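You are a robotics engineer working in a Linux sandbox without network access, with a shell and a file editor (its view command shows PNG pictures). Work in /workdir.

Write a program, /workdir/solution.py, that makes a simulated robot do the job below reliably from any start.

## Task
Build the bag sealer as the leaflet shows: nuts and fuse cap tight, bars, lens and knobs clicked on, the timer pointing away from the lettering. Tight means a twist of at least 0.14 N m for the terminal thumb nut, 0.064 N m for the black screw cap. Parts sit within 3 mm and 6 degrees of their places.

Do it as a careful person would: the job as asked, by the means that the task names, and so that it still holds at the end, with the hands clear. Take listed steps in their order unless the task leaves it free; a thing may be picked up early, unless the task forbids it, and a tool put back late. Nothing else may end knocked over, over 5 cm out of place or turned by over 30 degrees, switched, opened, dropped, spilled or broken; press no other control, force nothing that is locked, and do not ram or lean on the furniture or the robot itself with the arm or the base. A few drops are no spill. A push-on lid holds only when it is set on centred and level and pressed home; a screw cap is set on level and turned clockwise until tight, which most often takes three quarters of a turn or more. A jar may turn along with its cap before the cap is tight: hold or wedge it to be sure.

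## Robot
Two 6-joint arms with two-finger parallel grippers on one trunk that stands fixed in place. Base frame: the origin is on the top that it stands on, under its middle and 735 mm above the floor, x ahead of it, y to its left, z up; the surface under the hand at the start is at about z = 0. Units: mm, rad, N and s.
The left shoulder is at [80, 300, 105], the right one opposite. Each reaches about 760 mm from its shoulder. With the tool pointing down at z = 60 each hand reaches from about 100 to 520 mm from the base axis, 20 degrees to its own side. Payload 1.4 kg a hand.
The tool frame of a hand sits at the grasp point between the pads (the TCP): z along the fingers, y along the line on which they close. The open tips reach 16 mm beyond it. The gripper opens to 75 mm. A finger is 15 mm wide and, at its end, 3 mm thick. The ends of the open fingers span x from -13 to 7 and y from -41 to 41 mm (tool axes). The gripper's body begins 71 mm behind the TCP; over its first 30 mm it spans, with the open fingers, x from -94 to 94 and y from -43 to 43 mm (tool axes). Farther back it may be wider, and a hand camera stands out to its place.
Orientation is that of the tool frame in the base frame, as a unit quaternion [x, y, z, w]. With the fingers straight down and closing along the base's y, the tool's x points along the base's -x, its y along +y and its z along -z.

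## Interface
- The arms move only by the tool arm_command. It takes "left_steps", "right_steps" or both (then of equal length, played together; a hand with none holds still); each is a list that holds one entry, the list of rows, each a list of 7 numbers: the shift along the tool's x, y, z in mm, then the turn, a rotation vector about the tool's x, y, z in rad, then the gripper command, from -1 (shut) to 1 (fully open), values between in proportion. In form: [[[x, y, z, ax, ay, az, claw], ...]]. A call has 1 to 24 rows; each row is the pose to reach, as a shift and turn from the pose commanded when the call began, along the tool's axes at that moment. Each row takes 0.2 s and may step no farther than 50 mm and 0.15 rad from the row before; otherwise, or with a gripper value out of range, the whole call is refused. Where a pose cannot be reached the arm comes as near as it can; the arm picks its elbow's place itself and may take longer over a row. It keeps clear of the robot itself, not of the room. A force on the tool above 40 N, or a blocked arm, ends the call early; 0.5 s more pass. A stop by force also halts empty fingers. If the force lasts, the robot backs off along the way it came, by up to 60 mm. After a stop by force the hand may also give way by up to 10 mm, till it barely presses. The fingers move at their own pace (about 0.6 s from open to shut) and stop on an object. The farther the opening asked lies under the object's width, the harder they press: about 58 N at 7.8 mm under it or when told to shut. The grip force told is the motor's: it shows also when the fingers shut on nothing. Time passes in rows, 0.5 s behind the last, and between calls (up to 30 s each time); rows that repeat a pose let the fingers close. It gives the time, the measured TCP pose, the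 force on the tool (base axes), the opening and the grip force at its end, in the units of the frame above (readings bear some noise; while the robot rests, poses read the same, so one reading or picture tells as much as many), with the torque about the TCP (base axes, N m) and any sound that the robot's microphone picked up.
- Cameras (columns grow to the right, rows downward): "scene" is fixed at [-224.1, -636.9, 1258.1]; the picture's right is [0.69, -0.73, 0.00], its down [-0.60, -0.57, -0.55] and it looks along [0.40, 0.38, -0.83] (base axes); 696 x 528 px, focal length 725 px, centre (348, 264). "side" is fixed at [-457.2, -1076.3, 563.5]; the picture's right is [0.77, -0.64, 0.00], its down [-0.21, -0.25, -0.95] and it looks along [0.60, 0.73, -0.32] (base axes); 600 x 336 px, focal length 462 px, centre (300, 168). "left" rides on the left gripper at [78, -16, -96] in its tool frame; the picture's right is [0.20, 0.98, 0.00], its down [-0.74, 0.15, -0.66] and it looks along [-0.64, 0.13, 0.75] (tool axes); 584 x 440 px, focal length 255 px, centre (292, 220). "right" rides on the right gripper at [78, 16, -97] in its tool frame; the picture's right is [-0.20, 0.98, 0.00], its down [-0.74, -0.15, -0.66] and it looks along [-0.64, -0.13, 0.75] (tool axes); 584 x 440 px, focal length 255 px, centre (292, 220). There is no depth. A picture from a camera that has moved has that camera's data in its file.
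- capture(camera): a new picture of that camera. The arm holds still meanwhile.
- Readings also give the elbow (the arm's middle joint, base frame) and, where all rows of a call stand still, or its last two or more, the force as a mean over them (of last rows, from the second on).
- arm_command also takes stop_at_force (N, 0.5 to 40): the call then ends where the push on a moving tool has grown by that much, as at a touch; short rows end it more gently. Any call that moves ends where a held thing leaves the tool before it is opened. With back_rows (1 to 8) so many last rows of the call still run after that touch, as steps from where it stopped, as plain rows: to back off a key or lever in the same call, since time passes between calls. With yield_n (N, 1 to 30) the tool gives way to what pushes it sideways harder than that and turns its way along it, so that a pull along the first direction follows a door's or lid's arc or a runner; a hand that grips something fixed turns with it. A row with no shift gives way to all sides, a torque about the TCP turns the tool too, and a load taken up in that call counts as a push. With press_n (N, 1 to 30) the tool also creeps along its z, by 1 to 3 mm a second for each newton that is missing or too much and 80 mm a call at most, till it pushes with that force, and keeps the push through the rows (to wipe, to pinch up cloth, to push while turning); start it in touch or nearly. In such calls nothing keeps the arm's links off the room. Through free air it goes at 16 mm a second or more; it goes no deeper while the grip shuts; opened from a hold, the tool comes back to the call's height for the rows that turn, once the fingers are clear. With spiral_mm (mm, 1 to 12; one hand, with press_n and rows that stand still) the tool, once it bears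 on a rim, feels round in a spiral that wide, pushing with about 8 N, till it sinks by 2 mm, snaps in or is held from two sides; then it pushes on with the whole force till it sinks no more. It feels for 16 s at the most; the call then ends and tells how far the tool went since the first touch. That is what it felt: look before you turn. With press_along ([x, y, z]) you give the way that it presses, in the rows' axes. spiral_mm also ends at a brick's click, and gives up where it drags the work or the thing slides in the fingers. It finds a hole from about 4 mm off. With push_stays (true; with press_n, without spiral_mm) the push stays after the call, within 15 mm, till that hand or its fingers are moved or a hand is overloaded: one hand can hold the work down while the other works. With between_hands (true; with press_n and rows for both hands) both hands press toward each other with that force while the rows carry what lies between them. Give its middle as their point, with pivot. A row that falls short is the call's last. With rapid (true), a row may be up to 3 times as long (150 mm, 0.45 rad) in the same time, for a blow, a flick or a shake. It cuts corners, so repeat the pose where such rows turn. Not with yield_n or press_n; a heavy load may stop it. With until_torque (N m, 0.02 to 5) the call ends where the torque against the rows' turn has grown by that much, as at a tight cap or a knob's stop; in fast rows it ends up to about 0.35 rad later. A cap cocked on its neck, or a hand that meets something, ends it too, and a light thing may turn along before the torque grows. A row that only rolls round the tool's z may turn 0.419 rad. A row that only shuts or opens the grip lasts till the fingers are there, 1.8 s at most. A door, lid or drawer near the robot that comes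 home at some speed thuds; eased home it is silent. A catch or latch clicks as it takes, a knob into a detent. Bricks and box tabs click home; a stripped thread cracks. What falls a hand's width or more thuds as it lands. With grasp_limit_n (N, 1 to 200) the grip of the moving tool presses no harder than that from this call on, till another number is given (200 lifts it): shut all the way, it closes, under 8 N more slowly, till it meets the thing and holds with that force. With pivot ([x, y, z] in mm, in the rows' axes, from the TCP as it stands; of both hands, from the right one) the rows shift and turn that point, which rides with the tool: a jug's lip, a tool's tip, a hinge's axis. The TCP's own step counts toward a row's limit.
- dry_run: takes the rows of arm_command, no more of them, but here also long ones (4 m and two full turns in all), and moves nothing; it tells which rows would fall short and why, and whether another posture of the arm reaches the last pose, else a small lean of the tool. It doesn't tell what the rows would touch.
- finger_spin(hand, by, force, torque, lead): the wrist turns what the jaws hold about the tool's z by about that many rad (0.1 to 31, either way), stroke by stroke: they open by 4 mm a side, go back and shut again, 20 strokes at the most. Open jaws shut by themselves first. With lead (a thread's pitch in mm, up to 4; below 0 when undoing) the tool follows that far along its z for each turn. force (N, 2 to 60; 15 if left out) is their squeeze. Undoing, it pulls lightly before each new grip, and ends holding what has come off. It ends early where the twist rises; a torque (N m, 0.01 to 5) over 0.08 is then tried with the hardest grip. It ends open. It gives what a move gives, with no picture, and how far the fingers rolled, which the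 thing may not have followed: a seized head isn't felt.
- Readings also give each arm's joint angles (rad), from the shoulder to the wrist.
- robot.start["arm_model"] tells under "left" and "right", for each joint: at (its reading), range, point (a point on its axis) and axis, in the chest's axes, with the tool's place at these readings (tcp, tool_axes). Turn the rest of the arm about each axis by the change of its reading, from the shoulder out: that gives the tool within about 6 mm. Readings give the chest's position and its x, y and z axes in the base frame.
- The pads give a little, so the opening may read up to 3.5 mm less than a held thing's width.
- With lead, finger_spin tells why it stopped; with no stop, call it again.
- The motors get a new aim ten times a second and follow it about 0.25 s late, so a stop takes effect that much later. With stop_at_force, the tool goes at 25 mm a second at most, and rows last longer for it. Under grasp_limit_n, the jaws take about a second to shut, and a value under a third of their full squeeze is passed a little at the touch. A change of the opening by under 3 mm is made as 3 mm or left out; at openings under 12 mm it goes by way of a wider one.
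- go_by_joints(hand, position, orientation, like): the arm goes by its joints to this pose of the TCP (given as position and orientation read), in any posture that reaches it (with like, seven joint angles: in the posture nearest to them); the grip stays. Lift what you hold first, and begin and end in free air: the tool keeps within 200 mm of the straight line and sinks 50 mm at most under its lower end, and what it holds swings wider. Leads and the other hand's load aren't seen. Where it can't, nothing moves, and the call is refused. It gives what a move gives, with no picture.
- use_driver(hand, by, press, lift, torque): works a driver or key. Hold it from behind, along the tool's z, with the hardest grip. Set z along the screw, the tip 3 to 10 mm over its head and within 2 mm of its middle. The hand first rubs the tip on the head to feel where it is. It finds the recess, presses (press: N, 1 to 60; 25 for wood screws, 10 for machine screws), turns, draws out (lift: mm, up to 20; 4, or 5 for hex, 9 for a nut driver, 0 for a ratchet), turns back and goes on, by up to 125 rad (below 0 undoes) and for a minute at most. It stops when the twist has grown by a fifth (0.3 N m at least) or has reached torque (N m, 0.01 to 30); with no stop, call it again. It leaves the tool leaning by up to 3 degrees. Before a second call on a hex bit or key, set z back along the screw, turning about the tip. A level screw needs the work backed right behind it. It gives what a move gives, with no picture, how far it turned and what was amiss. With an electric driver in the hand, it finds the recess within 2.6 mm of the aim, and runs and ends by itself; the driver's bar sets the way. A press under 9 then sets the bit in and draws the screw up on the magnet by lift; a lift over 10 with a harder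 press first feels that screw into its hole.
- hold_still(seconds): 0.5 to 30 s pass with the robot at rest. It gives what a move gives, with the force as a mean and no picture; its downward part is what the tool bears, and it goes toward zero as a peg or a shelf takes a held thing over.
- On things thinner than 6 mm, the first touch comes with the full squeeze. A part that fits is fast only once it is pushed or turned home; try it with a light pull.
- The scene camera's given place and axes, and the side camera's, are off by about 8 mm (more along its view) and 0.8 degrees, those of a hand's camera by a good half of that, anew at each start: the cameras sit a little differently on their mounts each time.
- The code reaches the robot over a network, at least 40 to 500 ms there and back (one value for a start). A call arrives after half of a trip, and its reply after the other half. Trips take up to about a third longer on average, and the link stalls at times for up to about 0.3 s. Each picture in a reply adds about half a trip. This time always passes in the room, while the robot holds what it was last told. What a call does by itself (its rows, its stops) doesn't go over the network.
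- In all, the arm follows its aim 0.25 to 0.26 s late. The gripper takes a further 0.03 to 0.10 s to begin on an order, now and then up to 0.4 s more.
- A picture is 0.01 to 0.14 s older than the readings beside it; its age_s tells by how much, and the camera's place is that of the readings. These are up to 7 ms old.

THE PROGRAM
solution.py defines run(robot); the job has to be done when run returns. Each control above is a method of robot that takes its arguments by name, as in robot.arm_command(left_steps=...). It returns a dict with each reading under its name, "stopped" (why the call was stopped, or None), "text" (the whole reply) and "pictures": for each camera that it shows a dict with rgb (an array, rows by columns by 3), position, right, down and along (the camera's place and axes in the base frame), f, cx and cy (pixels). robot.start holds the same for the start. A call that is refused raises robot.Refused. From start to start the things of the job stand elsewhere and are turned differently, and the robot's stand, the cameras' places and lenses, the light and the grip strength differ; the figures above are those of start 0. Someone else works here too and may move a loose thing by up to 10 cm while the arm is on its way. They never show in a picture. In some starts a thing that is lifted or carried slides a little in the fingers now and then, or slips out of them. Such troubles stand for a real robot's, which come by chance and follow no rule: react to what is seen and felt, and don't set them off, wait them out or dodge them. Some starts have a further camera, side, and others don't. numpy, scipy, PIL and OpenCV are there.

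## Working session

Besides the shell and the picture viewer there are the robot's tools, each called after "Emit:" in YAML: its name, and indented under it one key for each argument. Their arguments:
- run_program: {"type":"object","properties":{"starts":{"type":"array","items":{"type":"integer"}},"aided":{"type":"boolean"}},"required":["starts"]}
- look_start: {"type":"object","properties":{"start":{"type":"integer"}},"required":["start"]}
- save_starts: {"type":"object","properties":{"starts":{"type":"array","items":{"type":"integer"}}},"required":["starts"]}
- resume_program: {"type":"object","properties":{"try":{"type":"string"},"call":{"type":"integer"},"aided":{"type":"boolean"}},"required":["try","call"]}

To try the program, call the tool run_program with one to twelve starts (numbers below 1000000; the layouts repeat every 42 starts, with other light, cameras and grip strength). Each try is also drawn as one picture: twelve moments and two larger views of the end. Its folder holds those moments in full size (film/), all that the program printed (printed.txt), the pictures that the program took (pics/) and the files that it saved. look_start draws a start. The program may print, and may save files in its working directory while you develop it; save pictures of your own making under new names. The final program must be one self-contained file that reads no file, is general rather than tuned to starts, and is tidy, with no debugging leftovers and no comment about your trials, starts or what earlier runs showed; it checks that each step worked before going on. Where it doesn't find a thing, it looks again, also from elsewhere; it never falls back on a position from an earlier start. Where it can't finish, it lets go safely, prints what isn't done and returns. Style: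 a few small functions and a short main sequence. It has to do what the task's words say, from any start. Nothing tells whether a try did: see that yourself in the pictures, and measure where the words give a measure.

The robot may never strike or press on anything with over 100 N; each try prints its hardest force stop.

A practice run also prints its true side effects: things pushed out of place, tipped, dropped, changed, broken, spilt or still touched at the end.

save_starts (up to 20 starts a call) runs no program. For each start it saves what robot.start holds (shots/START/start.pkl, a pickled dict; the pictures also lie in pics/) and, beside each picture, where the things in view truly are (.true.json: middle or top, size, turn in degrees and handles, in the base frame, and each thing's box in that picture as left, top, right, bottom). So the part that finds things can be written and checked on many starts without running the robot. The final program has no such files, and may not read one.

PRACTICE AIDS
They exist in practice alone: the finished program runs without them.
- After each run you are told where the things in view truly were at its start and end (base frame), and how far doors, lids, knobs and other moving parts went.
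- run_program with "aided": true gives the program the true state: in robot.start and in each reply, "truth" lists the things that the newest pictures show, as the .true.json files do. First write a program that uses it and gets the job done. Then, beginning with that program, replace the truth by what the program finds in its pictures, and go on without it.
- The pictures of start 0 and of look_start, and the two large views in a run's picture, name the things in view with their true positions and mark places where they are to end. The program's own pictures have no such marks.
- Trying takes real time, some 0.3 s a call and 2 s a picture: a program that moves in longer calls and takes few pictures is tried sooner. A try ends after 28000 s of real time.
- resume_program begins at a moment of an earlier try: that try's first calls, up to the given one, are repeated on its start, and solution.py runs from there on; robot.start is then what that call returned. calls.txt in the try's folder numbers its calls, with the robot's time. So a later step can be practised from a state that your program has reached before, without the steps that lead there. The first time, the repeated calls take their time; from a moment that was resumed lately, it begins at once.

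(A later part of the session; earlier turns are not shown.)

```bash
cd /workdir; cat src/d_models.py; sed -n 1,140p src/g_plan.py; cat mk.sh
```

```text
# ---------------------------------------------------------------- the gripper and the things of the job

def fingers(gap, grow=0.0):
    """Two wedges, from sections: z, back x, offset of the pad, thickness."""
    sections = [(15.8 + grow, -4.5, 0, 2.6), (10.5, -9.7, 0, 3.9), (-8.5, -25.4, 0.65, 5.9), (-53, -68, 4.9, 20.1), (-61.5, -76, 5.15, 20.2)]
    shape = Shape([Solid([(x, side * (gap / 2 + y), z) for z, back, pad, thick in sections[k:k + 2]
                          for x, y in ((6 + grow, pad - grow), (6 + grow, pad + thick + grow),
                                       (back - grow, 0.77 * pad - grow), (back - grow, pad + 0.7 * thick + grow))], BLACK)
                   for side in (-1, 1) for k in range(4)])
    z = shape.points[shape.ends, 2]
    shape.crease &= (abs(z[:, 0] - z[:, 1]) > 1) | (z.max(1) < -61)
    return shape


DECK = 62.0
SEAL, HINGE = at(68, 12, DECK), at(-150, 12, DECK + 30)
SPRING_PEG, HOLDER, LAMP, DIAL = at(-48, 12, DECK), at(-40, -37, DECK), at(12, -40, DECK), at(-98, -33, DECK)
SOCKET = at(-65, -80)


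def body_shape():
    """The sealer's body: x runs from the hinge to the seal, and the lettering faces -y."""
    solids = [box((-175, 175), (-54.85, 54.85), (3.1, DECK), TEAL, 4.1),
              lathe([(4.7, 0), (4.7, 14.2), (3.6, 17.7)], STEEL, SPRING_PEG),
              rod(10.9, 0, 5.2, BLACK, HOLDER), rod(7, 5.2, 19.2, BLACK, HOLDER),
              lathe([(4.4, 0), (4.4, 6), (3, 8.8)], CREAM, LAMP),
              rod(6, 0, 1.8, STEEL, DIAL), lathe([(2.85, 1.8), (2.85, 10.2), (2, 12.6)], STEEL, DIAL, 12)]
    for k in range(8):
        half = 1.0 if k else 1.6
        solids.append(box((16.1, 20.8), (-half, half), (0, 0.3), WHITE, frame=DIAL @ turn(Z, 90 - k * 270 / 7)))
    cheek = [(13.7 * np.cos(a), 13.7 * np.sin(a)) for a in np.linspace(0, np.pi, 11)] + [(-13.7, -30), (13.7, -30)]
    saddle = [(0, -30), (0, -17.1), (9.8, -7.1), (16.9, -7.1), (16.9, -30)]
    for half in (np.eye(4), turn(Z, 180)):
        seal, hinge = SEAL @ half, HINGE @ half
        solids += [box((-50, 50), (16.1, 26.5), (0, 1.4), STEEL, frame=seal),
                   box((65.55, 68.45), (-10.3, 10.3), (0, 6.4), STEEL, frame=seal),
                   rod(6.9, 0, 15.7, BRASS, seal @ at(82)), rod(2.3, 15.7, 32.2, BRASS, seal @ at(82)),
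                   Solid(place(hinge, [(x, y, z) for x, z in cheek for y in (13.75, 19.55)]), TEAL),
                   Solid(place(hinge, [(x, y, z) for x, z in saddle for y in (-13.6, 13.6)]), TEAL)]
        for side in (-1, 1):
            solids += [box((55.8, 65.55), (7.75 * side, 10.3 * side), (0, 6.4), STEEL, frame=seal),
                       lathe([(2.05, 1.4), (2.05, 9.3), (1.2, 11.2)], STEEL, seal @ at(36 * side, 18.8), 12)]
    return Shape(solids)


def tray_outline(colour):
    """Only the outline of a tray, since its rim shows several lines close together."""
    shape = Shape([box((-105, 105), (-120, 120), (0, 10.3), colour, 1.2)])
    shape.crease[:] = False
    return shape


def tray_shape(colour):
    solids = [box((-104, 104), (-119, 119), (1, 6), colour)]
    for k in (-1, 1):
        solids += [box((-105, 105), (116 * k, 120 * k), (0, 10.3), colour), box((101 * k, 105 * k), (-120, 120), (0, 10.3), colour)]
    if colour == BLUE:
        solids += [box((x - 3, x + 3), (17, 47), (6, 15), BLUE) for x in (-50, 50)]
        solids += [rod(radius, 6, top, BLUE, at(x, -75)) for x, radius, top in ((-60, 1.7, 11), (0, 1.7, 11), (60, 4, 18))]
    else:
        solids += [box((50, 70), (y - 2, y + 2), (6, 15), GREY) for y in (-9, 16)] + [rod(8, 6, 14, GREY, SOCKET)]
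    return Shape(solids)


def hole(radius, z, colour, frame=np.eye(4)):
    """The mouth of a hole, as a flat spot on a face."""
    return lathe([(radius, z - 0.15), (radius, z + 0.15)], colour, frame, 14)


LEAFLET = Shape([box((0, 1.5), (-212, 212), (1, 300), WHITE, frame=turn(Y, 27.5))])
REST = Shape([box((15, 215), (-25, 25), (-26, -7), TAN)])
SIDES, ACROSS = (-1, 1), turn(X, 90)
SHAPES = {name: Shape(solids) for name, solids in {
    "insulator": [box((-64.9, 64.9), (-6.9, 6.9), (0.2, 15.9), WHITE)],
    "strip": [box((-75, 75), (-3.05, 3.05), (0.5, 1.1), STEEL), *(rod(7.7, 0.2, 3.6, COPPER, at(82 * k)) for k in SIDES),
              *(hole(3.65, 3.6, STEEL, at(82 * k)) for k in SIDES)],
    "nut": [rod(6, 0, 4.5, BRASS), rod(10.35, 4.5, 14, BRASS), hole(3.5, 0, BRASS), hole(3.5, 14, BRASS)],
    "cover": [box((-54.1, 54.1), (-9.55, 9.55), (0.7, 19.6), TAN),
              *(box((-54.1, 54.1), (9.55 * k, 15.2 * k), (0.3, 0.9), TAN) for k in SIDES)],
    "bar": [box((-50, 50), (-7.8, 7.8), (0, 8), STEEL), box((-12.7, 12.7), (-4.7, 4.7), (6.5, 30), BLACK, 1.5),
            *(hole(3, z, STEEL, at(36 * k)) for k in SIDES for z in (0, 8))],
    "spring": [rod(8.4, 0.5, 40.5, STEEL)],
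    "fuse": [rod(2.9, 0, 6, STEEL), rod(2.85, 6, 26, CREAM), rod(2.9, 26, 32, STEEL)],
    "timer": [lathe([(13.85, 0), (13.85, 16.4), (12.45, 18)], CREAM), hole(4, 0, CREAM)],
    "lens": [lathe([(7.75, 0), (7.75, 10), (7.3, 12.5), (5.4, 15), (2, 16.4)], ORANGE), hole(5, 0, ORANGE)],
    "cap": [lathe([(11.55, 0.1), (11.55, 26.2), (10.75, 29.8)], BLACK)],
    "lever": [box((5, 289.8), (-12.7, 12.7), (-5.9, 10.5), TEAL, 1.2), rod(12.1, -12.6, 12.6, TEAL, ACROSS),
              box((-39, -9), (-12.65, 12.65), (-2.2, 16.5), STEEL, 1.2),
              lathe([(4.8, 10.5), (4.8, 19.6), (4, 22.5)], STEEL, at(262), 12)],
    "pin": [rod(8.7, 0, 17.9, RED), lathe([(2.7, 0), (2.7, -43.5), (1.4, -45.9)], STEEL, sides=12)],
    "knob": [rod(9, 0, 17, BLACK), lathe([(14, 17), (19.45, 21.3), (19.45, 29.8), (17.05, 34)], BLACK)]}.items()}


# ---------------------------------------------------------------- the parts, how each may be held, and where it goes

class Thing:
    def __init__(self, name, shape, T=None, outline=None):
        self.name, self.shape, self.T, self.outline = name, shape, T, outline or shape


@dataclass
class Grip:
    """A point of a part between the pads, the hand's pose on the part, and the part's width there."""
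    contact: np.ndarray
    tool: np.ndarray
    width: float
    cost: float
    final: bool


# the tilts at which a part may lie, where these are not 0, 90 and 180 degrees
RESTS = {"insulator": (0, 90), "strip": (0,), "cover": (0, 106, 180), "bar": (0, 98), "spring": (0, 90), "fuse": (0, 90),
         "pin": (90, 180), "knob": (0, 66, 180)}
# how far over its seat a part is surely guided, so that it may drop or be pushed the rest of the way
GUIDED = {"cover": 5, "spring": 10, "fuse": 11, "cap": 13, "pin": 6}
RIMS = {"cap": 9.5, "lens": 6.4, "timer": 7}
# how far beyond the TCP the pads may take hold, and the cost of each
INSETS = {7: 0, 11: 0.3, 13: 1.5}
TILTS = np.arange(-180, 180, 7.5)
TO_CAMERA = unit(np.array([78, 0, -105]))


class Part(Thing):
    """
    seat: its place on its base. depth: how far above that it first meets the base. stop: how far above it the
    sliding ends. turns: its symmetry about z. holds: (x, z, width) of the places to grip it by; those with a
    turn of the hand added serve only to lay it down anew. push: the most force that it takes to get it home.
    twist: the torque that makes it tight. thread: the least number of turns that this takes.
    """

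    def __init__(self, name, base, seat, depth, stop, turns, holds, squeeze, push=0, twist=0.0, thread=0):
        super().__init__(name, SHAPES[name], outline=Shape(SHAPES[name].solids[:{"pin": 1, "lever": 2}.get(name)]))
        self.base, self.seat, self.depth, self.stop = base, seat, depth, stop
        self.squeeze, self.push, self.clicks, self.twist, self.thread = squeeze, push, push > 20, twist, thread
        self.points = self.shape.sample(5)
        self.middle = (self.shape.points.min(0) + self.shape.points.max(0)) / 2
        self.tip, self.loose = self.shape.points[:, 2].min(), stop * bool(twist)
        self.round = np.ptp(self.shape.points[:, 0]) < 90
        self.symmetries = turn(Z, np.arange(turns) * 360 / turns)
        self.rests = RESTS.get(name, (0, 90, 180))
        self.perches = {"lever": (13, 0), "strip": (9, 0)}.get(name, (0,))
        self.guided, self.sure = GUIDED.get(name, stop + 2.6), 0.33 if name == "fuse" else 0.45
        self.steady = self.handled = self.suspect = self.done = False
        self.rolls, self.tries = name in ("insulator", "cover", "lever"), 0
        self.hinged, self.sharp = name == "lever", 0.25 if name == "spring" else 1.0
        self.care = (0.3 if self.hinged else 1, 1)
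        self.grips, self.dislike, self.missed = [], np.zeros((2, 1)), []
        spins = [0] if turns > 1 else range(0, 360, 15 if self.round else 180)
        for (x, z, width, *spare), spin, (inset, extra) in itertools.product(holds, spins, INSETS.items()):
            tools = at(x, 0, z) @ turn(Z, spin) @ (*spare, np.eye(4))[0] @ turn(Y, TILTS + 180) @ at(1, 0, -inset)
            end_on = abs(tools[:, 2, :3] @ TO_CAMERA)
            blind = (end_on < 0.45) * (name in RIMS) + (end_on > 0.89) * (name == "pin")
            costs = 0.06 * abs(x - holds[0][0]) + (1.25 if spare else 0.1 * abs(z - holds[0][1])) + extra + 8 * blind
            costs[(abs(TILTS) > 90) & (name == "cover") & (not spare)] = np.inf
            self.grips += [Grip(np.array([x, 0, z]), tool, width, cost, not spare) for tool, cost in zip(tools, costs)]

    @property
    def goal(self):
        return self.base.T @ self.seat

    def shun(self, arm, tried):
        """Makes an arm and a grip that have been tried, and the grips like it, less welcome."""
        self.dislike[int(arm.side == "right")] += 0.5
        for grip in self.grips:
            grip.cost += 2.5 * (angle(grip.tool[:3, 2], tried.tool[:3, 2]) < 10)

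    def forget(self):
        """Gives up the pose, and makes its spot less believable."""
        self.missed.append(place(self.T, self.middle))
        self.T = None

    def ends(self, z):
        """The points at this height that have to be in place: one for a round part, else two."""
        return np.array([(0, 0, z)] if self.round else [(k * (30 if self.hinged else 60), 0, z) for k in SIDES])


def parts(body):
    """The parts in the leaflet's order."""
    along = lambda z, width, *xs: [(x, z, width) for x in xs]
    lever = Part("lever", body, HINGE @ turn(Y, -9.5), 25, 16, 1, [*along(3.5, 25.4, 60, 40, 85), (70, 2.3, 16.4, ACROSS)], 58)
    return [Part("insulator", body, SEAL, 6.4, 0, 2, [*along(10.5, 14, 0, -22, 22), (0, 8, 15.7, ACROSS)], 45),
            Part("strip", body, SEAL @ at(0, 0, 15.7), 16.5, 8, 2, [*along(0.8, 6, 0, -25, 25), (-82, 2.2, 15.4)], 15),
            *(Part("nut", body, SEAL @ at(82 * k, 0, 19.3), 12.9, 6, 24, [(0, 10, 20.7), (0, 6, 20.7)], 50, twist=0.14, thread=6) for k in SIDES),
            Part("cover", body, SEAL, 16.8, 0, 2, [*along(13.5, 19, 0, -20, 20), (0, 10, 19.3, ACROSS), (0, 2, 30.4, np.eye(4))], 15),
            *(Part("bar", body, SEAL @ at(0, 18.8 * k, 1.4), 9.8, 5, 2, [(0, 25, 9.4), (0, 23, 25.4, turn(Z, 90))], 58, 38) for k in (1, -1)),
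            Part("spring", body, SPRING_PEG, 17.7, 0, 24, [(0, 31, 17), (0, 36, 17)], 15),
            Part("fuse", body, HOLDER, 19.2, 4, 24, [(0, 27, 6)], 15),
            Part("timer", body, DIAL @ at(0, 0, 1.8), 10.8, 5, 1, [(0, 11, 28)], 58, 38),
            Part("lens", body, LAMP, 8.8, 3.5, 24, [(0, 9, 15.5)], 40, 38),
            Part("cap", body, HOLDER @ at(0, 0, 5.2), 27, 6, 24, [(0, 20, 23), (0, 15, 29.7, ACROSS)], 35, twist=0.064, thread=2),
            lever,
            Part("pin", body, HINGE @ at(0, -19.6) @ ACROSS, 45.3, 0, 24, [(0, 11, 17.4), (0, -12, 5.4, np.eye(4))], 58, 10),
            Part("knob", lever, at(262, 0, 10.5), 12, 6, 24, [(0, 26, 39)], 58, 38)]


# ---------------------------------------------------------------- free room

BULK = Shape([*(box((-94, 94), (y, y + 21.5), (-101, -71), BLACK) for y in (-43, 0, 21.5)), box((-94, 100), (-55, 55), (-130, -101), BLACK),
              lathe([(30, -225), (62, -190), (62, -145)], BLACK, at(-44), 8)]).sample(14)
# the wrist's motor, which does not roll with the hand
MOTOR = Shape([lathe([(31, 60), (31, 90)], BLACK, at(-44, 0, -166) @ turn(Y, -90), 12)]).sample(14)
# balls that stand for the left hand and its camera where it comes near an arm: x, y, z and radius
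HAND = np.array([(77, -17, -115, 16), (-45, 0, -118, 64), *((x, k * y, z, radius) for k in SIDES
                                                           for x, y, z, radius in ((-2, 13, 6, 11), (-1, 30, -52, 7), (-72, 26, -55, 16)))])


@functools.cache
def finger_points(gap):
    return fingers(gap).sample(3.5)


class Ground:
    """The heights of the things on the table, in cells of 1 mm."""
    corner, size = np.array([-150, -750]), np.array([950, 1550])

    def __init__(self, things):
        self.grown = {0: np.zeros(self.size, np.float32)}
        for thing in things:
            for solid in thing.shape.solids:
                ends = place(thing.T, solid.points)[:, :2] - self.corner
                (x0, y0), (x1, y1) = np.clip([ends.min(0) - 1, ends.max(0) + 2], 0, self.size).astype(int)
                a, b, c, d = np.float32(solid.planes @ inv(thing.T) @ at(*self.corner)).T[..., None, None]
                x, y = np.ogrid[x0:x1, y0:y1]
                level = -(a * np.float32(x) + b * np.float32(y) + d) / np.where(abs(c) < 1e-4, 1e-4, c)
                upper = c.ravel() > -1e-4
                top, cells = level[upper].min(0), self.grown[0][x0:x1, y0:y1]
                np.maximum(cells, np.where(top >= level[~upper].max(0), top, 0), out=cells)

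    def heights(self, points, margin):
        """The height of all that lies within the margin of each point."""
        if margin not in self.grown:
#!/bin/bash
cd /workdir/src; f=""; for n in a_geom b_kin c_see d_models e_cal f_arm g_plan h_cell i_find j_move k_main x_log x_truth "$@"; do [ -f $n.py ] && f="$f $n.py"; done; cat $f > ../solution.py; python3 -m py_compile ../solution.py
```

```bash
cd /workdir; sed -n 140,323p src/g_plan.py; grep -ln "resum\|pickle" src/* tmp/*.py 2>/dev/null | head -20; tail -32 runs/041_start233/calls.txt | cut -c1-140; ls runs | grep -iv "^0[0-9][0-9]_start[0-9]*$" | head
```

```text
        if margin not in self.grown:
            self.grown[margin] = cv2.dilate(self.grown[0], np.ones((2 * margin + 1,) * 2, np.uint8))
        cells = np.clip(points[..., :2] - self.corner + 0.5, 0, self.size - 1).astype(int)
        return self.grown[margin][cells[..., 0], cells[..., 1]]

    def gap(self, points, margin):
        return (points[..., 2] - self.heights(points, margin)).min(-1)

    def drop(self, part, T):
        """The pose moved straight down or up till the part just touches what is under it."""
        return at(0, 0, -self.gap(place(T, part.points), 0)) @ T

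    def clearance(self, tools, gap, margin):
        """By how much the fingers keep the margin at each of the poses."""
        return self.gap(place(tools, finger_points(round(gap))), margin) - margin

    def headroom(self, arm, q, margin):
        """By how much the rest of the hand and the wrist keep the margin in each of the postures."""
        bulk = place(arm.forward(q), BULK), place(arm.forward(q * [1, 1, 1, 1, 1, 0]), MOTOR)
        return self.gap(np.concatenate(bulk, -2), margin) - margin

    def leeway(self, arm, q, margin):
        """The least of the two, and of the same for what the hand holds."""
        tools = arm.forward(q)
        room = np.minimum(self.clearance(tools, arm.gap, margin), self.headroom(arm, q, max(margin, 7)))
        return np.minimum(room, self.gap(place(tools @ arm.hold, arm.load.points), margin) - margin) if arm.load else room

    def opening(self, tool, width):
        """The widest useful opening of the fingers round something this wide."""
        return next((width + extra for extra in (16, 12, 9) if self.clearance(tool, width + extra, 2) > -1), width + 6)


# ---------------------------------------------------------------- choosing grips and ways

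PARKED, ASIDE = (25, 300, 175, 9, 0), (65, 260, 175, 7, 0)


def posture(arm, outward, radius, height, pitch, roll):
    """Joint angles for a hand that is swung outward from straight ahead, mirrored for the right arm."""
    T = at(*arm.chain.points[0, :2]) @ turn(Z, outward * arm.sign) @ at(radius, 0, height) @ turn(Y, -pitch) @ turn(Z, roll * arm.sign) @ DOWN
    return arm.chain.solve(T)[0][0]


def crowding(arm, q, other=None):
    """A cost that rises steeply as the hand comes near the foot or the upper arm of its own arm, or of the other where that stands aside."""
    balls = place(arm.chain.forward(q), HAND[:, :3] * [1, arm.sign, 1])
    joints = other.chain.links(posture(other, *ASIDE)[None]) if other else arm.chain.links(q)
    foot, shoulder, elbow = joints[2].swapaxes(0, 1)[:3, :, None]
    to_foot = norm(np.maximum(abs(balls - foot * [1, 1, 0]) - [46, 97, 51], 0), axis=2)
    to_limb = [norm(balls - point, axis=2) - (41 if k else 50) for k, point in enumerate(np.linspace(shoulder, elbow, 12))]
    return np.exp((18 - (np.min([to_foot, *to_limb], 0) - HAND[:, 3]).min(1)) / 5)


def effort(arm, tools, ground, width, push=0):
    """How awkward each pose is for a hand that opens round something this wide, and pushes down; endless where it cannot."""
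    lean = np.degrees(np.arccos(np.clip(-tools[..., 2, 2], -1, 1)))
    cost = (lean / 30) ** 2 + (tools[..., 2, 1] / 0.25) ** 2
    good = lean < 62
    for refused in arm.refused:
        good &= norm((tools - refused) * [1, 1, 1, 0.015], axis=(-2, -1)) > 0.15
    if good.any():
        q, room = arm.solve(tools[good], 1)
        if push:
            strain = -push * (tools[good][:, 2:3, :3] @ arm.chain.jacobian(q)[:, :3])[:, 0] / STIFFNESS
            room = np.minimum(room, arm.chain.solve(arm.chain.forward(q + strain))[1] + 0.06)
            cost[good] += (norm(strain[:, 3:], axis=1) / 0.2) ** 4
        cost[good] += (0.25 / np.maximum(room, 0.01)) ** 2
        good[good] = room > 0.09
    if good.any():
        q = q[room > 0.09]
        cost[good] += crowding(arm, q) + crowding(arm, q, arm.other) + np.exp(np.minimum(2 - ground.headroom(arm, q, 7) / 2, 9))
        good &= cost < 60
    if good.any():
        tight = np.minimum(ground.clearance(tools[good], width, 1), ground.clearance(tools[good], width + 6, 1))
        cost[good] += 1.5 * (ground.clearance(tools[good], width + 12, 3) < -1) + 0.7 * (tight < 1.5) + (tight < 0) * (8 - 4 * tight)
        wide = finger_points(round(width + 12))
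        cost[good] += 2.5 * (ground.gap(place(tools[good], wide[wide[:, 2] < -25]), 9) < 2)
        good[good] = tight > -3
    return np.where(good, cost, np.inf)


def options(arms, part, ground, *places):
    """For each arm and grip: which of the part's symmetric poses suits best at all of the places (pose, push), and its cost."""
    tools = part.symmetries @ np.array([grip.tool for grip in part.grips])[:, None]
    widths, cost = np.array([grip.width for grip in part.grips]), np.zeros((2, *tools.shape[:2]))
    for (k, arm), (T, push), width in itertools.product(enumerate(arms), places, set(widths)):
        cost[k, widths == width] += effort(arm, T @ tools[widths == width], ground, width, push) / len(places)
    return places[0][0] @ part.symmetries[cost.argmin(2)], cost.min(2) + [grip.cost for grip in part.grips] + part.dislike


def resting_places(cell, part, ground, tilts):
    """Poses in which a part may be laid down for a new grip, on free and level spots all over the table."""
    yaws = lambda tilt: range(0, 360, 30) if tilt or len(part.symmetries) == 1 else range(0, 180, 180 if part.round else 30)
    ways = [turn(Z, yaw) @ turn(X, tilt) @ pose(-part.middle) for tilt in tilts for yaw in yaws(tilt)]
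    corners = [place(thing.T, thing.shape.points)[:, :2] for thing in (cell.body, *cell.trays)]
    table = ConvexHull(np.vstack([*corners, [(40, -330), (40, 330)]])).equations
    shifts = np.array(sorted(itertools.product(range(-48, 49, 12), range(-72, 73, 24), [0]), key=norm))
    for way, x, y in itertools.product(ways, (190, 290, 390), (-330, -160, 0, 160, 330)):
        spots, points = shifts + [x, y, 0], place(way, part.points)
        under, level = spots[:, None] + points * [1.3, 1.3, 0], cell.level(spots)
        free = (cell.level(under) == level[:, None]).all(1) & (ground.heights(under, 10).max(1) < level + 2)
        free &= (under[:, ::4, :2] @ table[:, :2].T + table[:, 2] < 5).all((1, 2))
        free &= ((level < DECK) | (way[2, 2] > 0.9)) & (norm(abs(spots) - cell.arms[0].chain.points[0], axis=1) > 175)
        for k in np.flatnonzero(free)[:1]:
            yield at(*spots[k, :2], level[k] - points[:, 2].min()) @ way


def rolling_move(cell, part, ground):
    """A move that lays a long part down so aslant that it falls a quarter turn nearer to upright."""
    starts, taking = options(cell.arms, part, ground, (part.T, 0))
    moves = []
    for T, roll in itertools.product(resting_places(cell, part, ground, [90 * (part.T[2, 2] < -0.7)]), (-30, 30)):
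        ends, putting = options(cell.arms, part, ground, (at(0, 0, 9) @ T @ pose(part.middle) @ turn(X, roll) @ pose(-part.middle), 0))
        k, g = np.unravel_index((taking + putting).argmin(), taking.shape)
        moves.append(((taking + putting)[k, g], cell.arms[k], part.grips[g], starts[k, g], ends[k, g], False))
    cost, *best = min(moves, key=lambda move: move[0], default=[np.inf])
    log('plan',part.name,best and best[0].side,'roll %.1f'%cost,len(moves))
    if np.isinf(cost):
        raise Trouble(f"no hand can turn the {part.name} upright")
    return best


def plan(cell, part):
    """The first move on the cheapest way to the seat: arm, grip, the part's pose as taken and as put, and whether that is the seat."""
    ground = cell.ground(part)
    if part.rolls and part.T[2, 2] < 0.7:
        return rolling_move(cell, part, ground)
    starts, taking = options(cell.arms, part, ground, (part.T, 0))
    home = (part.goal, 28) if part.clicks else (part.goal @ at(0, 0, part.stop), 0)
    ends, seating = options(cell.arms, part, ground, home, (part.goal @ at(0, 0, part.depth + 3), 0))
    onward = seating = seating + np.where([grip.final for grip in part.grips], 0, np.inf)
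    tilts = [0] if part.rolls else [tilt for tilt in part.rests if tilt < 100 and (part.name, tilt) != ("fuse", 0)]
    direct = (taking + seating).min() <= taking.min() + 6
    spots = [] if direct else list(resting_places(cell, part, ground, tilts))
    if spots:
        costs = np.array([options(cell.arms, part, ground, (T, 0))[1] for T in spots])
        slants, grips = np.arange(-5, 6) if part.name == "bar" else np.arange(-3, 4), np.arange(len(part.grips))[:, None]
        slanted, extra = grips - grips % len(TILTS) + (grips + slants) % len(TILTS), 4 + 3.4 * abs(slants / slants[-1]) ** 3
        putting = np.array([(cost[:, slanted] + extra).min(2) for cost in costs])
        for _ in range(3):
            later = (costs + onward).min((1, 2))
            onward = np.minimum(seating, (putting + later[:, None, None]).min(0))
    k, g = np.unravel_index((taking + onward).argmin(), taking.shape)
    log('plan',part.name,cell.arms[k].side,'take %.1f on %.1f direct %.1f'%(taking[k,g],onward[k,g],(taking+seating).min()),'spots',len(spots),'contact',part.grips[g].contact,'tilt',TILTS[g%len(TILTS)],'inset %.0f'%(inv(part.grips[g].tool)@np.r_[part.grips[g].contact,1])[2])
    if not np.isfinite(taking + onward)[k, g]:
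        raise Trouble(f"no hand can get the {part.name} to its place")
    arm, grip = cell.arms[k], part.grips[g]
    if seating[k, g] <= onward[k, g]:
        return arm, grip, starts[k, g], part.goal @ inv(home[0]) @ ends[k, g], True
    via, choices = costs[:, k, slanted[g]] + extra + later[:, None], []
    for spot, slant in np.transpose(np.unravel_index(via.argsort(None)[:12], via.shape)):
        lying = options(cell.arms, part, ground, (spots[spot], 0))[0][k, slanted[g, slant]]
        T = lying @ part.grips[slanted[g, slant]].tool @ inv(grip.tool)
        T = pose((lying - landed(cell, part, T))[:3, 3] * [1, 1, 0]) @ T
        choices.append((via[spot, slant] + effort(arm, T @ grip.tool[None], ground, grip.width)[0], T))
    return arm, grip, starts[k, g], min(choices, key=lambda choice: choice[0])[1], False


def checked_plan(cell, part):
    """The best move whose poses the robot says that it can reach."""
    for _ in range(80):
        arm, grip, start, end, final = chosen = plan(cell, part)
        for T in (start, end, end @ at(0, 0, part.depth + 3))[:2 + final]:
            cell.make_way(arm, T @ grip.tool)
            if not arm.reaches(cell.route(arm, arm.raised(T @ grip.tool, 40)), T @ grip.tool, grip.width + 12):
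                break
        else:
            return chosen
    raise Trouble(f"no hand can reach the {part.name}")


def best_stroke(cell, part):
    """The arm, and the longest clockwise run of its hand's poses round a part that is to be screwed down."""
    ground, runs = cell.ground(part), []
    for arm, grip in itertools.product(cell.arms, part.grips[:2 * len(TILTS)]):
        tools = part.goal @ at(0, 0, 3) @ turn(Z, -np.arange(0, 720, 7.5)) @ grip.tool
        cost = np.tile(effort(arm, tools[:48], ground, grip.width + 6), 2)
        for good, run in itertools.groupby(range(96), key=lambda k: cost[k] < 6):
            run = list(run)[:24]
            if good:
                runs.append((len(run) - 3 * (cost[run].mean() + 5 * grip.cost), arm, grip, tools[run]))
    if not runs or len(max(runs, key=lambda run: run[0])[3]) < 4:
        raise Trouble(f"no hand can turn the {part.name}")
    return max(runs, key=lambda run: run[0])[1:]
src/e1.py
src/e10.py
src/e2.py
src/e4.py
src/e5.py
src/e7.py
src/e8.py
src/x_arm0.py
src/x_core.py
src/x_log.py
src/x_truth.py
tmp/bodyfit.py
tmp/bodyfit2.py
tmp/bodyfit3.py
tmp/cal1.py
tmp/cal2.py
tmp/cal3.py
tmp/cal4.py
tmp/cal5.py
tmp/cams2.py
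985 1786.0 s arm_command
986 1787.7 s arm_command
987 1787.9 s capture
988 1790.1 s arm_command
989 1791.8 s arm_command
990 1793.6 s arm_command
991 1795.4 s arm_command
992 1797.2 s arm_command
993 1797.4 s capture
994 1799.5 s arm_command
995 1801.3 s arm_command
996 1803.1 s arm_command
997 1804.8 s arm_command
998 1806.6 s arm_command
999 1806.8 s capture
1000 1809.0 s arm_command
1001 1810.8 s arm_command
1002 1811.0 s capture
1003 1812.9 s arm_command
1004 1814.5 s arm_command
1005 1816.1 s arm_command
1006 1817.6 s arm_command
1007 1819.0 s arm_command
1008 1820.3 s arm_command
1009 1821.5 s arm_command
1010 1822.7 s arm_command
1011 1825.1 s arm_command
1012 1827.4 s arm_command
1013 1828.4 s go_by_joints
1014 1829.6 s arm_command
1015 1833.8 s arm_command
1016 1834.7 s go_by_joints
```

```bash
cd /workdir; cat src/x_log.py src/x_truth.py; cat mkfinal.py; cat src/e13.py | head -70; grep -n "def find_furniture" -A48 src/i_find.py
```

```text
import pickle,time,re,traceback
LOG=open('log.txt','w')
np.set_printoptions(suppress=True,linewidth=200,precision=1)
def log(*a): print(*a,file=LOG,flush=True)
DEG=np.r_[1,1,1,57.3,57.3,57.3]
SNAPS=[0]
def snap(view,items,name):
    SNAPS[0]+=1
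    pickle.dump(dict(rgb=cv2.imencode('.jpg',np.clip(view.rgb,0,255).astype(np.uint8)[...,::-1],[1,95])[1],T=view.T,items=[([k for k,s in SHAPES.items() if s is sh] or ['body'])[0:1]+[T] for sh,T in items],gap=view.arm.gap,mount=view.arm.mount),open('s%03d_%s.pkl'%(SNAPS[0],name),'wb'))
def sound(arm):
    return ' | '.join(l for l in arm.reply['text'].split('\n') if l and not re.match(r'(t:|stops so far|left_|right_|chest|(left|right) joints allow)',l))
def heard(arm):
    if sound(arm) and arm.reply['t']>0: log('      >>',sound(arm)[:200],[k for k in arm.reply if not re.match(r'(t$|left|right|chest|stopped|text|pictures|truth)',k)])
def state(arm,seat,tag):
    D=inv(seat)@arm.held
    log(tag,D[:3,3],'tilt %.1f'%angle(D[:3,2],Z),'' if len(arm.load.symmetries)>2 else 'yaw %.1f'%np.degrees(np.arctan2(D[1,0],D[0,0])),'F',np.array(arm.reply[arm.side+'_wrist_force'])@seat[:3,:3],'gap',arm.gap)
def truth_log(cell,arm,part): pass
CREEP=open('creep.txt','w')
def crept(arm,start,change):
    print(arm.side,arm.load.name if arm.load else '-',*('%.4f'%v for v in np.r_[start,change,arm.chain.solve(arm.read)[0][0]-start-change,arm.lead(start+change,np.ones(6))]),file=CREEP,flush=True)
def dev_cap(cell):
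    if max(a.reply['t'] for a in cell.arms)>4200 or max(p.tries for p in cell.parts)>9: raise Trouble('DEV CAP')
NUDGE=open('nudge.txt','w')
def nudged(arm,change,left,lag,lead,extra):
    print(arm.side,arm.load.name if arm.load else '-','%.1f'%arm.reply['t'],*('%.1f'%(v*1000) for v in np.r_[arm.q,change,change-left,lag,lead,extra,arm.lead(arm.q,np.ones(6)),arm.lead(arm.q,-np.ones(6))]),file=NUDGE,flush=True)
NAMES={'insulator':'white insulator bar','strip':'heating strip','nut':'terminal thumb nut','cover':'brown non-stick cover','bar':'clamp bar','spring':'return spring','fuse':'fuse','timer':'white timer knob','lens':'orange lamp lens','cap':'black screw cap','lever':'sealer arm','pin':'red hinge pin','knob':'black push knob'}
def guess(part,t,sign=1):
    C=at(*t['centre'])@turn(Z,t['yaw'])
    R=turn(X,90) if part.name=='pin' else turn(X,sign*t['tilt'])
    return C@R@pose(-part.middle)
TRUTH={}
def watch(robot):
    cap=robot.capture
    def take(T):
        for t in T: TRUTH[(t['name'],round(t['centre'][0]/8),round(t['centre'][1]/8))]=t
    robot.truth=[]; take(robot.start.get('truth',[]))
    def capture(**k):
        r=cap(**k); take(r.get('truth',[])); robot.truth=r.get('truth',[]); return r
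    robot.capture=capture
def from_truth(cell):
    get=lambda n:[t for t in TRUTH.values() if t['name']==n]; flat=lambda t:at(*t['centre'][:2])@turn(Z,t['yaw'])
    find_furniture(cell); seen={}; SH=cell.body.T@inv(flat(get('sealer body')[0])); SH=at(*(cell.body.T-flat(get('sealer body')[0]))[:3,3])
    for p in cell.parts:
        k=seen[p.name]=seen.get(p.name,-1)+1; t=get(NAMES[p.name])[k]; best=None
        G=[guess(p,t)]
        if t['tilt']>2 or p.name=='pin':
            C=at(*t['centre']); G=[C@turn(Z,y)@turn(X,90 if p.name=='pin' else t['tilt'])@pose(-p.middle) for y in (np.arange(0,360,30) if p.round else t['yaw']+np.array([0,180]))]
        for T in G:
            T=SH@T
            V=sorted([v for v in cell.views if v.pixels(T[:3,3])[1] and v.cast(cell.scenery(),place(T,p.middle[None]))[0][0]>-1],key=lambda v:norm(v.T[:3,3]-T[:3,3]))[:5]
            F=fit(p.shape,T,doubt(3,12 if len(G)>2 else 1,pose(p.middle)),V,cell.scenery(),slack=(.5,.15),count=200)
            if best is None or F.support>best.support: best=F
        p.T=best.T; p.steady=t['tilt']<2; p.T=laid_flat(cell,p,p.T) if p.steady and p.name!='fuse' else p.T
        if p.name=='lever': cell.rest.T=p.T
        if p.name=='cap': settle_down(cell,p,facing(cell.views,p.T@pose(p.middle),cell.scenery(p),6))
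        log(p.name,'%.2f'%best.support,place(p.T,p.middle),t['centre'],'tilt %.0f'%angle(p.T[:3,2],Z),t['tilt'])
def true_of(robot,part,B):
    L=[t for t in robot.truth if t['name']==NAMES[part.name]]; b=[t for t in robot.truth if t['name']=='sealer body']
    B0=B
    if b: B=at(*b[0]['centre'][:2])@turn(Z,b[0]['yaw'])
    want=place(B@inv(B0)@part.goal,part.middle)
    if not L: return None
    t=min(L,key=lambda t:norm(t['centre']-want)); return (t['centre']-want)@B[:3,:3],t['tilt'],(t['yaw']-np.degrees(np.arctan2(B[1,0],B[0,0]))+180)%360-180
def truth_log(cell,arm,part):
    if not arm.robot.truth: return
    arm.robot.capture(camera=arm.side); LAST[0]=r=true_of(arm.robot,part,cell.body.T); log('  TRUE',part.name,r)
LAST=[None]
def dev_report(cell):
    T=list(TRUTH.values()); TRUTH.clear()
    pickle.dump(dict(views=[(cv2.imencode('.jpg',np.clip(v.rgb*.8,0,255).astype(np.uint8)[...,::-1],[1,96,cv2.IMWRITE_JPEG_SAMPLING_FACTOR,cv2.IMWRITE_JPEG_SAMPLING_FACTOR_444])[1],v.T,v.arm.mount,v.arm.side) for v in cell.views],
        body=cell.body.T,trays=[t.T for t in cell.trays],leaflet=cell.obstacles[-1].T,rest=cell.rest.T,parts=[(p.done,p.T) for p in cell.parts],truth=T,
        arms=[(a.flaws,a.mount) for a in cell.arms]),open('survey%d.pkl'%cell.surveys,'wb'))
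    for p in cell.parts:
        L=[t for t in T if t['name']==NAMES[p.name]]
        if p.done or not L: continue
        if p.T is None: log('RES',p.name,'NOT FOUND',[t['centre'] for t in L]); continue
        m=place(p.T,p.middle); t=min(L,key=lambda t:norm(t['centre']-m)); log('RES',p.name,m,m-t['centre'],'tilt %.0f/%d'%(angle(p.T[:3,2],Z),t['tilt']),p.steady)
"""Builds the tidy solution from src/ by dropping the development lines."""
import ast, builtins, re, symtable, sys
DEV = r"\s*(if found: |if not part\.tries: |r=arm\.reply; )?(log|snap|state|crept|nudged|heard|truth_log|dev_report|dev_cap|watch)\("
text = "".join(open(f"/workdir/src/{n}.py").read() for n in "a_geom b_kin c_see d_models e_cal f_arm g_plan h_cell i_find j_move k_main".split())
text = "".join(line for line in text.splitlines(True) if not re.match(DEV, line))
out = sys.argv[1] if len(sys.argv) > 1 else "/workdir/solution.py"
open(out, "w").write(text)
top = symtable.symtable(text, out, "exec")
known = {s.get_name() for s in top.get_symbols() if s.is_assigned() or s.is_imported()} | set(dir(builtins))
def walk(t):
    for s in t.get_symbols():
        if s.is_global() and s.is_referenced() and s.get_name() not in known: print("UNDEFINED", s.get_name(), t.get_name())
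    for c in t.get_children(): walk(c)
walk(top)
words = re.findall(r"[A-Za-z_]\w*", text)
for node in ast.walk(ast.parse(text)):
    name = node.name if isinstance(node, (ast.FunctionDef, ast.ClassDef)) else node.id if isinstance(node, ast.Name) and isinstance(node.ctx, ast.Store) else node.attr if isinstance(node, ast.Attribute) and isinstance(node.ctx, ast.Store) else None
    if name and words.count(name) < 2 and name not in ("run", "__init__"): print("UNUSED", name)
print(len(text.splitlines()), "lines; longest", max(map(len, text.splitlines())))


BODIES = {0: [277.0, -54.0], 1: [238.0, 60.0], 2: [270.0, -28.0], 3: [315.0, 116.0], 4: [292.0, -21.0], 5: [325.0, 133.0], 6: [279.0, 63.0], 7: [245.0, 127.0], 8: [216.0, 81.0], 9: [248.0, 74.0], 10: [247.0, -32.0], 11: [317.0, 103.0], 12: [257.0, 101.0], 13: [246.0, 19.0], 14: [271.0, 64.0], 15: [302.0, -43.0], 16: [305.0, 56.0], 17: [267.0, 43.0], 18: [267.0, 64.0], 19: [314.0, 68.0], 20: [263.0, -46.0], 21: [283.0, 81.0], 22: [256.0, -27.0], 23: [294.0, 84.0], 24: [251.0, -43.0], 25: [273.0, 51.0], 26: [260.0, -28.0], 27: [261.0, 120.0], 28: [259.0, -40.0], 29: [275.0, 64.0], 30: [228.0, -40.0], 31: [260.0, 123.0], 32: [287.0, 67.0], 33: [289.0, 49.0], 34: [264.0, 64.0], 35: [260.0, 78.0], 36: [249.0, 16.0], 37: [258.0, 78.0], 38: [303.0, -47.0], 39: [289.0, -38.0], 40: [309.0, -51.0], 41: [302.0, 63.0]}
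GROUPS = [('insulator','strip','nut','cover'),('bar','spring','fuse','cap'),('timer','lens','lever','pin','knob')]
def drop_test(cell, part, rng):
    keep = cell.lever.T
    if part.name == 'knob': cell.lever.T = cell.lever.goal
    try:
        arm, grip, part.T, goal, final = checked_plan(cell, part)
    finally:
        if part.name == 'knob': cell.lever.T = keep
    if not reach_for(cell, arm, part, grip):
        return
    pick(cell, arm, part, grip)
    h, tilt = rng.uniform(0, 40), rng.uniform(-35, 35) * part.round
    arm.creep(arm.raised(arm.tool, h), 10)
    q, room = arm.solve(arm.tool @ turn(Y, tilt))
    if room[0] > 0.15 and cell.ground().leeway(arm, q[0], 5) > 0:
        arm.follow(q)
    log('DROP', part.name, 'h %.0f tilt %.0f' % (h + 25, tilt), arm.held[:3, 3])
    T = arm.held
    arm.open(arm.gap + 14)
    part.T, arm.load = cell.ground().drop(part, T), None
    arm.creep(arm.raised(arm.tool, 30), 10)
    part.tries = 1
def run(robot):
    watch(robot)
    b = [t for t in robot.start['truth'] if t['name'] == 'sealer body'][0]['centre'][:2]
    key = min(BODIES, key=lambda k: norm(np.subtract(BODIES[k], b)))
    cell, rng = Cell(robot), np.random.default_rng(key + SEED)
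    chosen = [p for p in cell.parts if p.name in GROUPS[GROUP.get(key, key % 3)]]
    log('KEY', key)
    look_round(cell)
    for part in chosen:
        part.twist = 0
        try:
            drop_test(cell, part, rng)
        except Trouble as trouble:
            log('TROUBLE in drop', trouble); let_go(cell)
    cell.known = False
    while part := next((p for p in chosen if not p.done and p.tries < 7), None):
        if part.tries < 2: log('==', part.name, 't', max(a.reply['t'] for a in cell.arms), 'cpu %.0f' % time.process_time())
        if max(a.reply['t'] for a in cell.arms) > 2200 or cell.surveys > 6: log('CAP'); break
        part.tries += 1
        try:
            if not cell.known or part.T is None:
                look_round(cell)
            advance(cell, part)
        except Trouble as trouble:
            log('TROUBLE', trouble)
            let_go(cell)
            cell.known = False
        if part.done:
            part.T = part.goal
    log('LEFT', [p.name for p in chosen if not p.done])
    for arm in cell.arms:
        with contextlib.suppress(Trouble):
            cell.travel(arm, posture(arm, *PARKED))
    log('end t',max(a.reply['t'] for a in cell.arms),'cpu',time.process_time())
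SEED, GROUP = 0, {}
69:def find_furniture(cell):
70-    """Finds the body, the trays and the leaflet, and calibrates the arms on them."""
71-    body, bare = cell.body, not cell.parts[0].done
72-    find_block(cell, body, TEAL, 350, 110, DECK)
73-    if bare:
74-        turn_right_way(cell, body, doubt(12, 3))
75-    cell.calibrate([body], (25, 6))
76-    for tray, colour in zip(cell.trays, (BLUE, GREY)):
77-        find_block(cell, tray, colour, 210, 240, 8)
78-    cell.calibrate([body, *cell.trays], (12, 4))
79-    if bare:
80-        for tray in cell.trays:
81-            turn_right_way(cell, tray, doubt(0.5, 0.1))
82-    scenery = cell.scenery(*cell.parts)
83-    evidence = likeness(mosaic(cell.views, 2, scenery), WHITE) * (GRID[..., 0] > cell.trays[1].T[0, 3] + 60)
84-    foot = Shape([box((0, 40), (-212, 212), (0, 1), WHITE)])
85-    T = next(matches(foot, turn(Z, np.arange(-20, 21, 4)), lambda _: evidence, 1))[1][0]
86-    found = fit(LEAFLET, T, doubt((12, 15, 0.01), (0.01, 0.5, 3)), facing(cell.views, T, scenery, 14), scenery, (0.5, 0.2), 200)
87-    log('leaflet %.2f'%found.support,T[:2,3],found.T[:2,3])
88-    cell.obstacles[1:] = [Thing("leaflet", LEAFLET, found.T)]
89-
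90-
91-def turn_right_way(cell, thing, cov):
92-    views = facing(cell.views, at(0, 0, 110) @ thing.T, [], 6)
93-    fits = [fit(thing.shape, thing.T @ turn(Z, half), cov, views, slack=(0.5, 0.2) if cov[0, 0] < 1 else (5, 2), count=1500) for half in (0, 180)]
94-    log('  way',thing.name,['%.3f'%f.support for f in fits])
95-    if fits[1].support > fits[0].support:
96-        thing.T = thing.T @ turn(Z, 180)
97-
98-
99-def facing(views, T, things, count):
100-    """The nearest views that show a place."""
101-    point = T[:3, 3] + 6 * Z
102-    views = [view for view in views if view.pixels(point)[1] and view.cast(things, point[None])[0][0] > -8]
103-    return sorted(views, key=lambda view: norm(view.T[:3, 3] - point))[:count]
104-
105-
106-def sparkle(view):
107-    """A view that shows how much fine detail there is at each pixel."""
108-    blue, view = np.log(view.rgb[..., 2:].repeat(3, 2) + 15), copy.copy(view)
109-    view.rgb = cv2.GaussianBlur(abs(blue - cv2.GaussianBlur(blue, (0, 0), 2)), (0, 0), 2)
110-    return view
111-
112-
113-def still_there(cell, part, views):
114-    """Whether the views show a part about where it was last seen. A small one that has given trouble may lie there in any way."""
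115-    if part.T is not None and part.tries and part.round:
116-        others = [at(0, 0, -cell.hover(part, T)) @ T for T in at(*place(part.T, part.middle)[:2]) @ lying(part)]
117-        part.T = best_pose(cell, part, [part.T, *others], views).T
```

```bash
cd /workdir; grep -n "def find_block" -A22 src/i_find.py; grep -n "^def doubt" -A8 src/*.py; grep -n "^def fit" -A14 src/c_see.py; ls shots | tr '\n' ' '; ls shots/23 2>/dev/null
```

```text
58:def find_block(cell, thing, colour, length, width, height):
59-    """Puts a large thing where a rectangle of its colour shows, facing as it did."""
60-    evidence = likeness(mosaic(cell.views, height, [] if thing is cell.body else [(cell.body.shape, cell.body.T)]), colour)
61-    block = Shape([box((-length / 2, length / 2), (-width / 2, width / 2), (0, 1), colour)])
62-    score, (T, *_) = next(matches(block, turn(Z, np.arange(-180, 0, 3)), lambda _: evidence, 1))
63-    log(thing.name,'%.2f'%score,T[:2,3],'%.0f'%np.degrees(np.arctan2(T[1,0],T[0,0])))
64-    if score < 0.15:
65-        raise Trouble(f"the {thing.name} is not to be seen")
66-    thing.T = T if thing.T is None or T[:3, 0] @ thing.T[:3, 0] > 0 else T @ turn(Z, 180)
67-
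68-
69-def find_furniture(cell):
70-    """Finds the body, the trays and the leaflet, and calibrates the arms on them."""
71-    body, bare = cell.body, not cell.parts[0].done
72-    find_block(cell, body, TEAL, 350, 110, DECK)
73-    if bare:
74-        turn_right_way(cell, body, doubt(12, 3))
75-    cell.calibrate([body], (25, 6))
76-    for tray, colour in zip(cell.trays, (BLUE, GREY)):
77-        find_block(cell, tray, colour, 210, 240, 8)
78-    cell.calibrate([body, *cell.trays], (12, 4))
79-    if bare:
80-        for tray in cell.trays:
src/a_geom.py:64:def doubt(mm, degrees, frame=np.eye(4)):
src/a_geom.py-65-    """Covariance of a pose that may be shifted along and turned about the axes of a frame."""
src/a_geom.py-66-    root = adjoint(frame) * np.r_[np.ones(3) * mm, np.ones(3) * rad(degrees)]
src/a_geom.py-67-    return root @ root.T
src/a_geom.py-68-
src/a_geom.py-69-
src/a_geom.py-70-def angle(u, v):
src/a_geom.py-71-    return np.degrees(np.arccos(np.clip(unit(u) @ unit(v), -1, 1)))
src/a_geom.py-72-
195:def fit(shape, T, cov, views, others=(), slack=(0, 0), count=500):
196-    """The pose near T at which the pictures show a shape; each camera may be off by slack (mm, degrees)."""
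197-    found = align([Sight(view, shape, T, others, np.eye(6), doubt(*slack, inv(T) @ view.T)) for view in views], cov, count)
198-    found.T = moved(T, found.step)
199-    return found
200-
201-
202-def image_doubt(shape, T, cov, view):
203-    """By about how many pixels a pose's doubt moves the shape in a picture."""
204-    points = shape.points[view.pixels(place(T, shape.points))[1]][::7]
205-    if not len(points):
206-        return 0.0
207-    values, vectors = np.linalg.eigh(cov)
208-    roots = (vectors * np.sqrt(np.abs(values))).T
209-    here = view.pixels(place(T, points))[0]
0 1 10 11 12 13 14 15 16 17 18 19 2 20 21 22 23 24 25 26 27 28 29 3 30 31 32 33 34 35 36 37 38 39 4 40 41 42 43 44 5 6 7 8 84 9 pics
start.pkl
```

Emit:
save_starts:
  starts: [233]

```text
shots/233: start.pkl, pics/000_scene.true.json, pics/000_right.true.json, pics/000_left.true.json, pics/000_side.true.json
```

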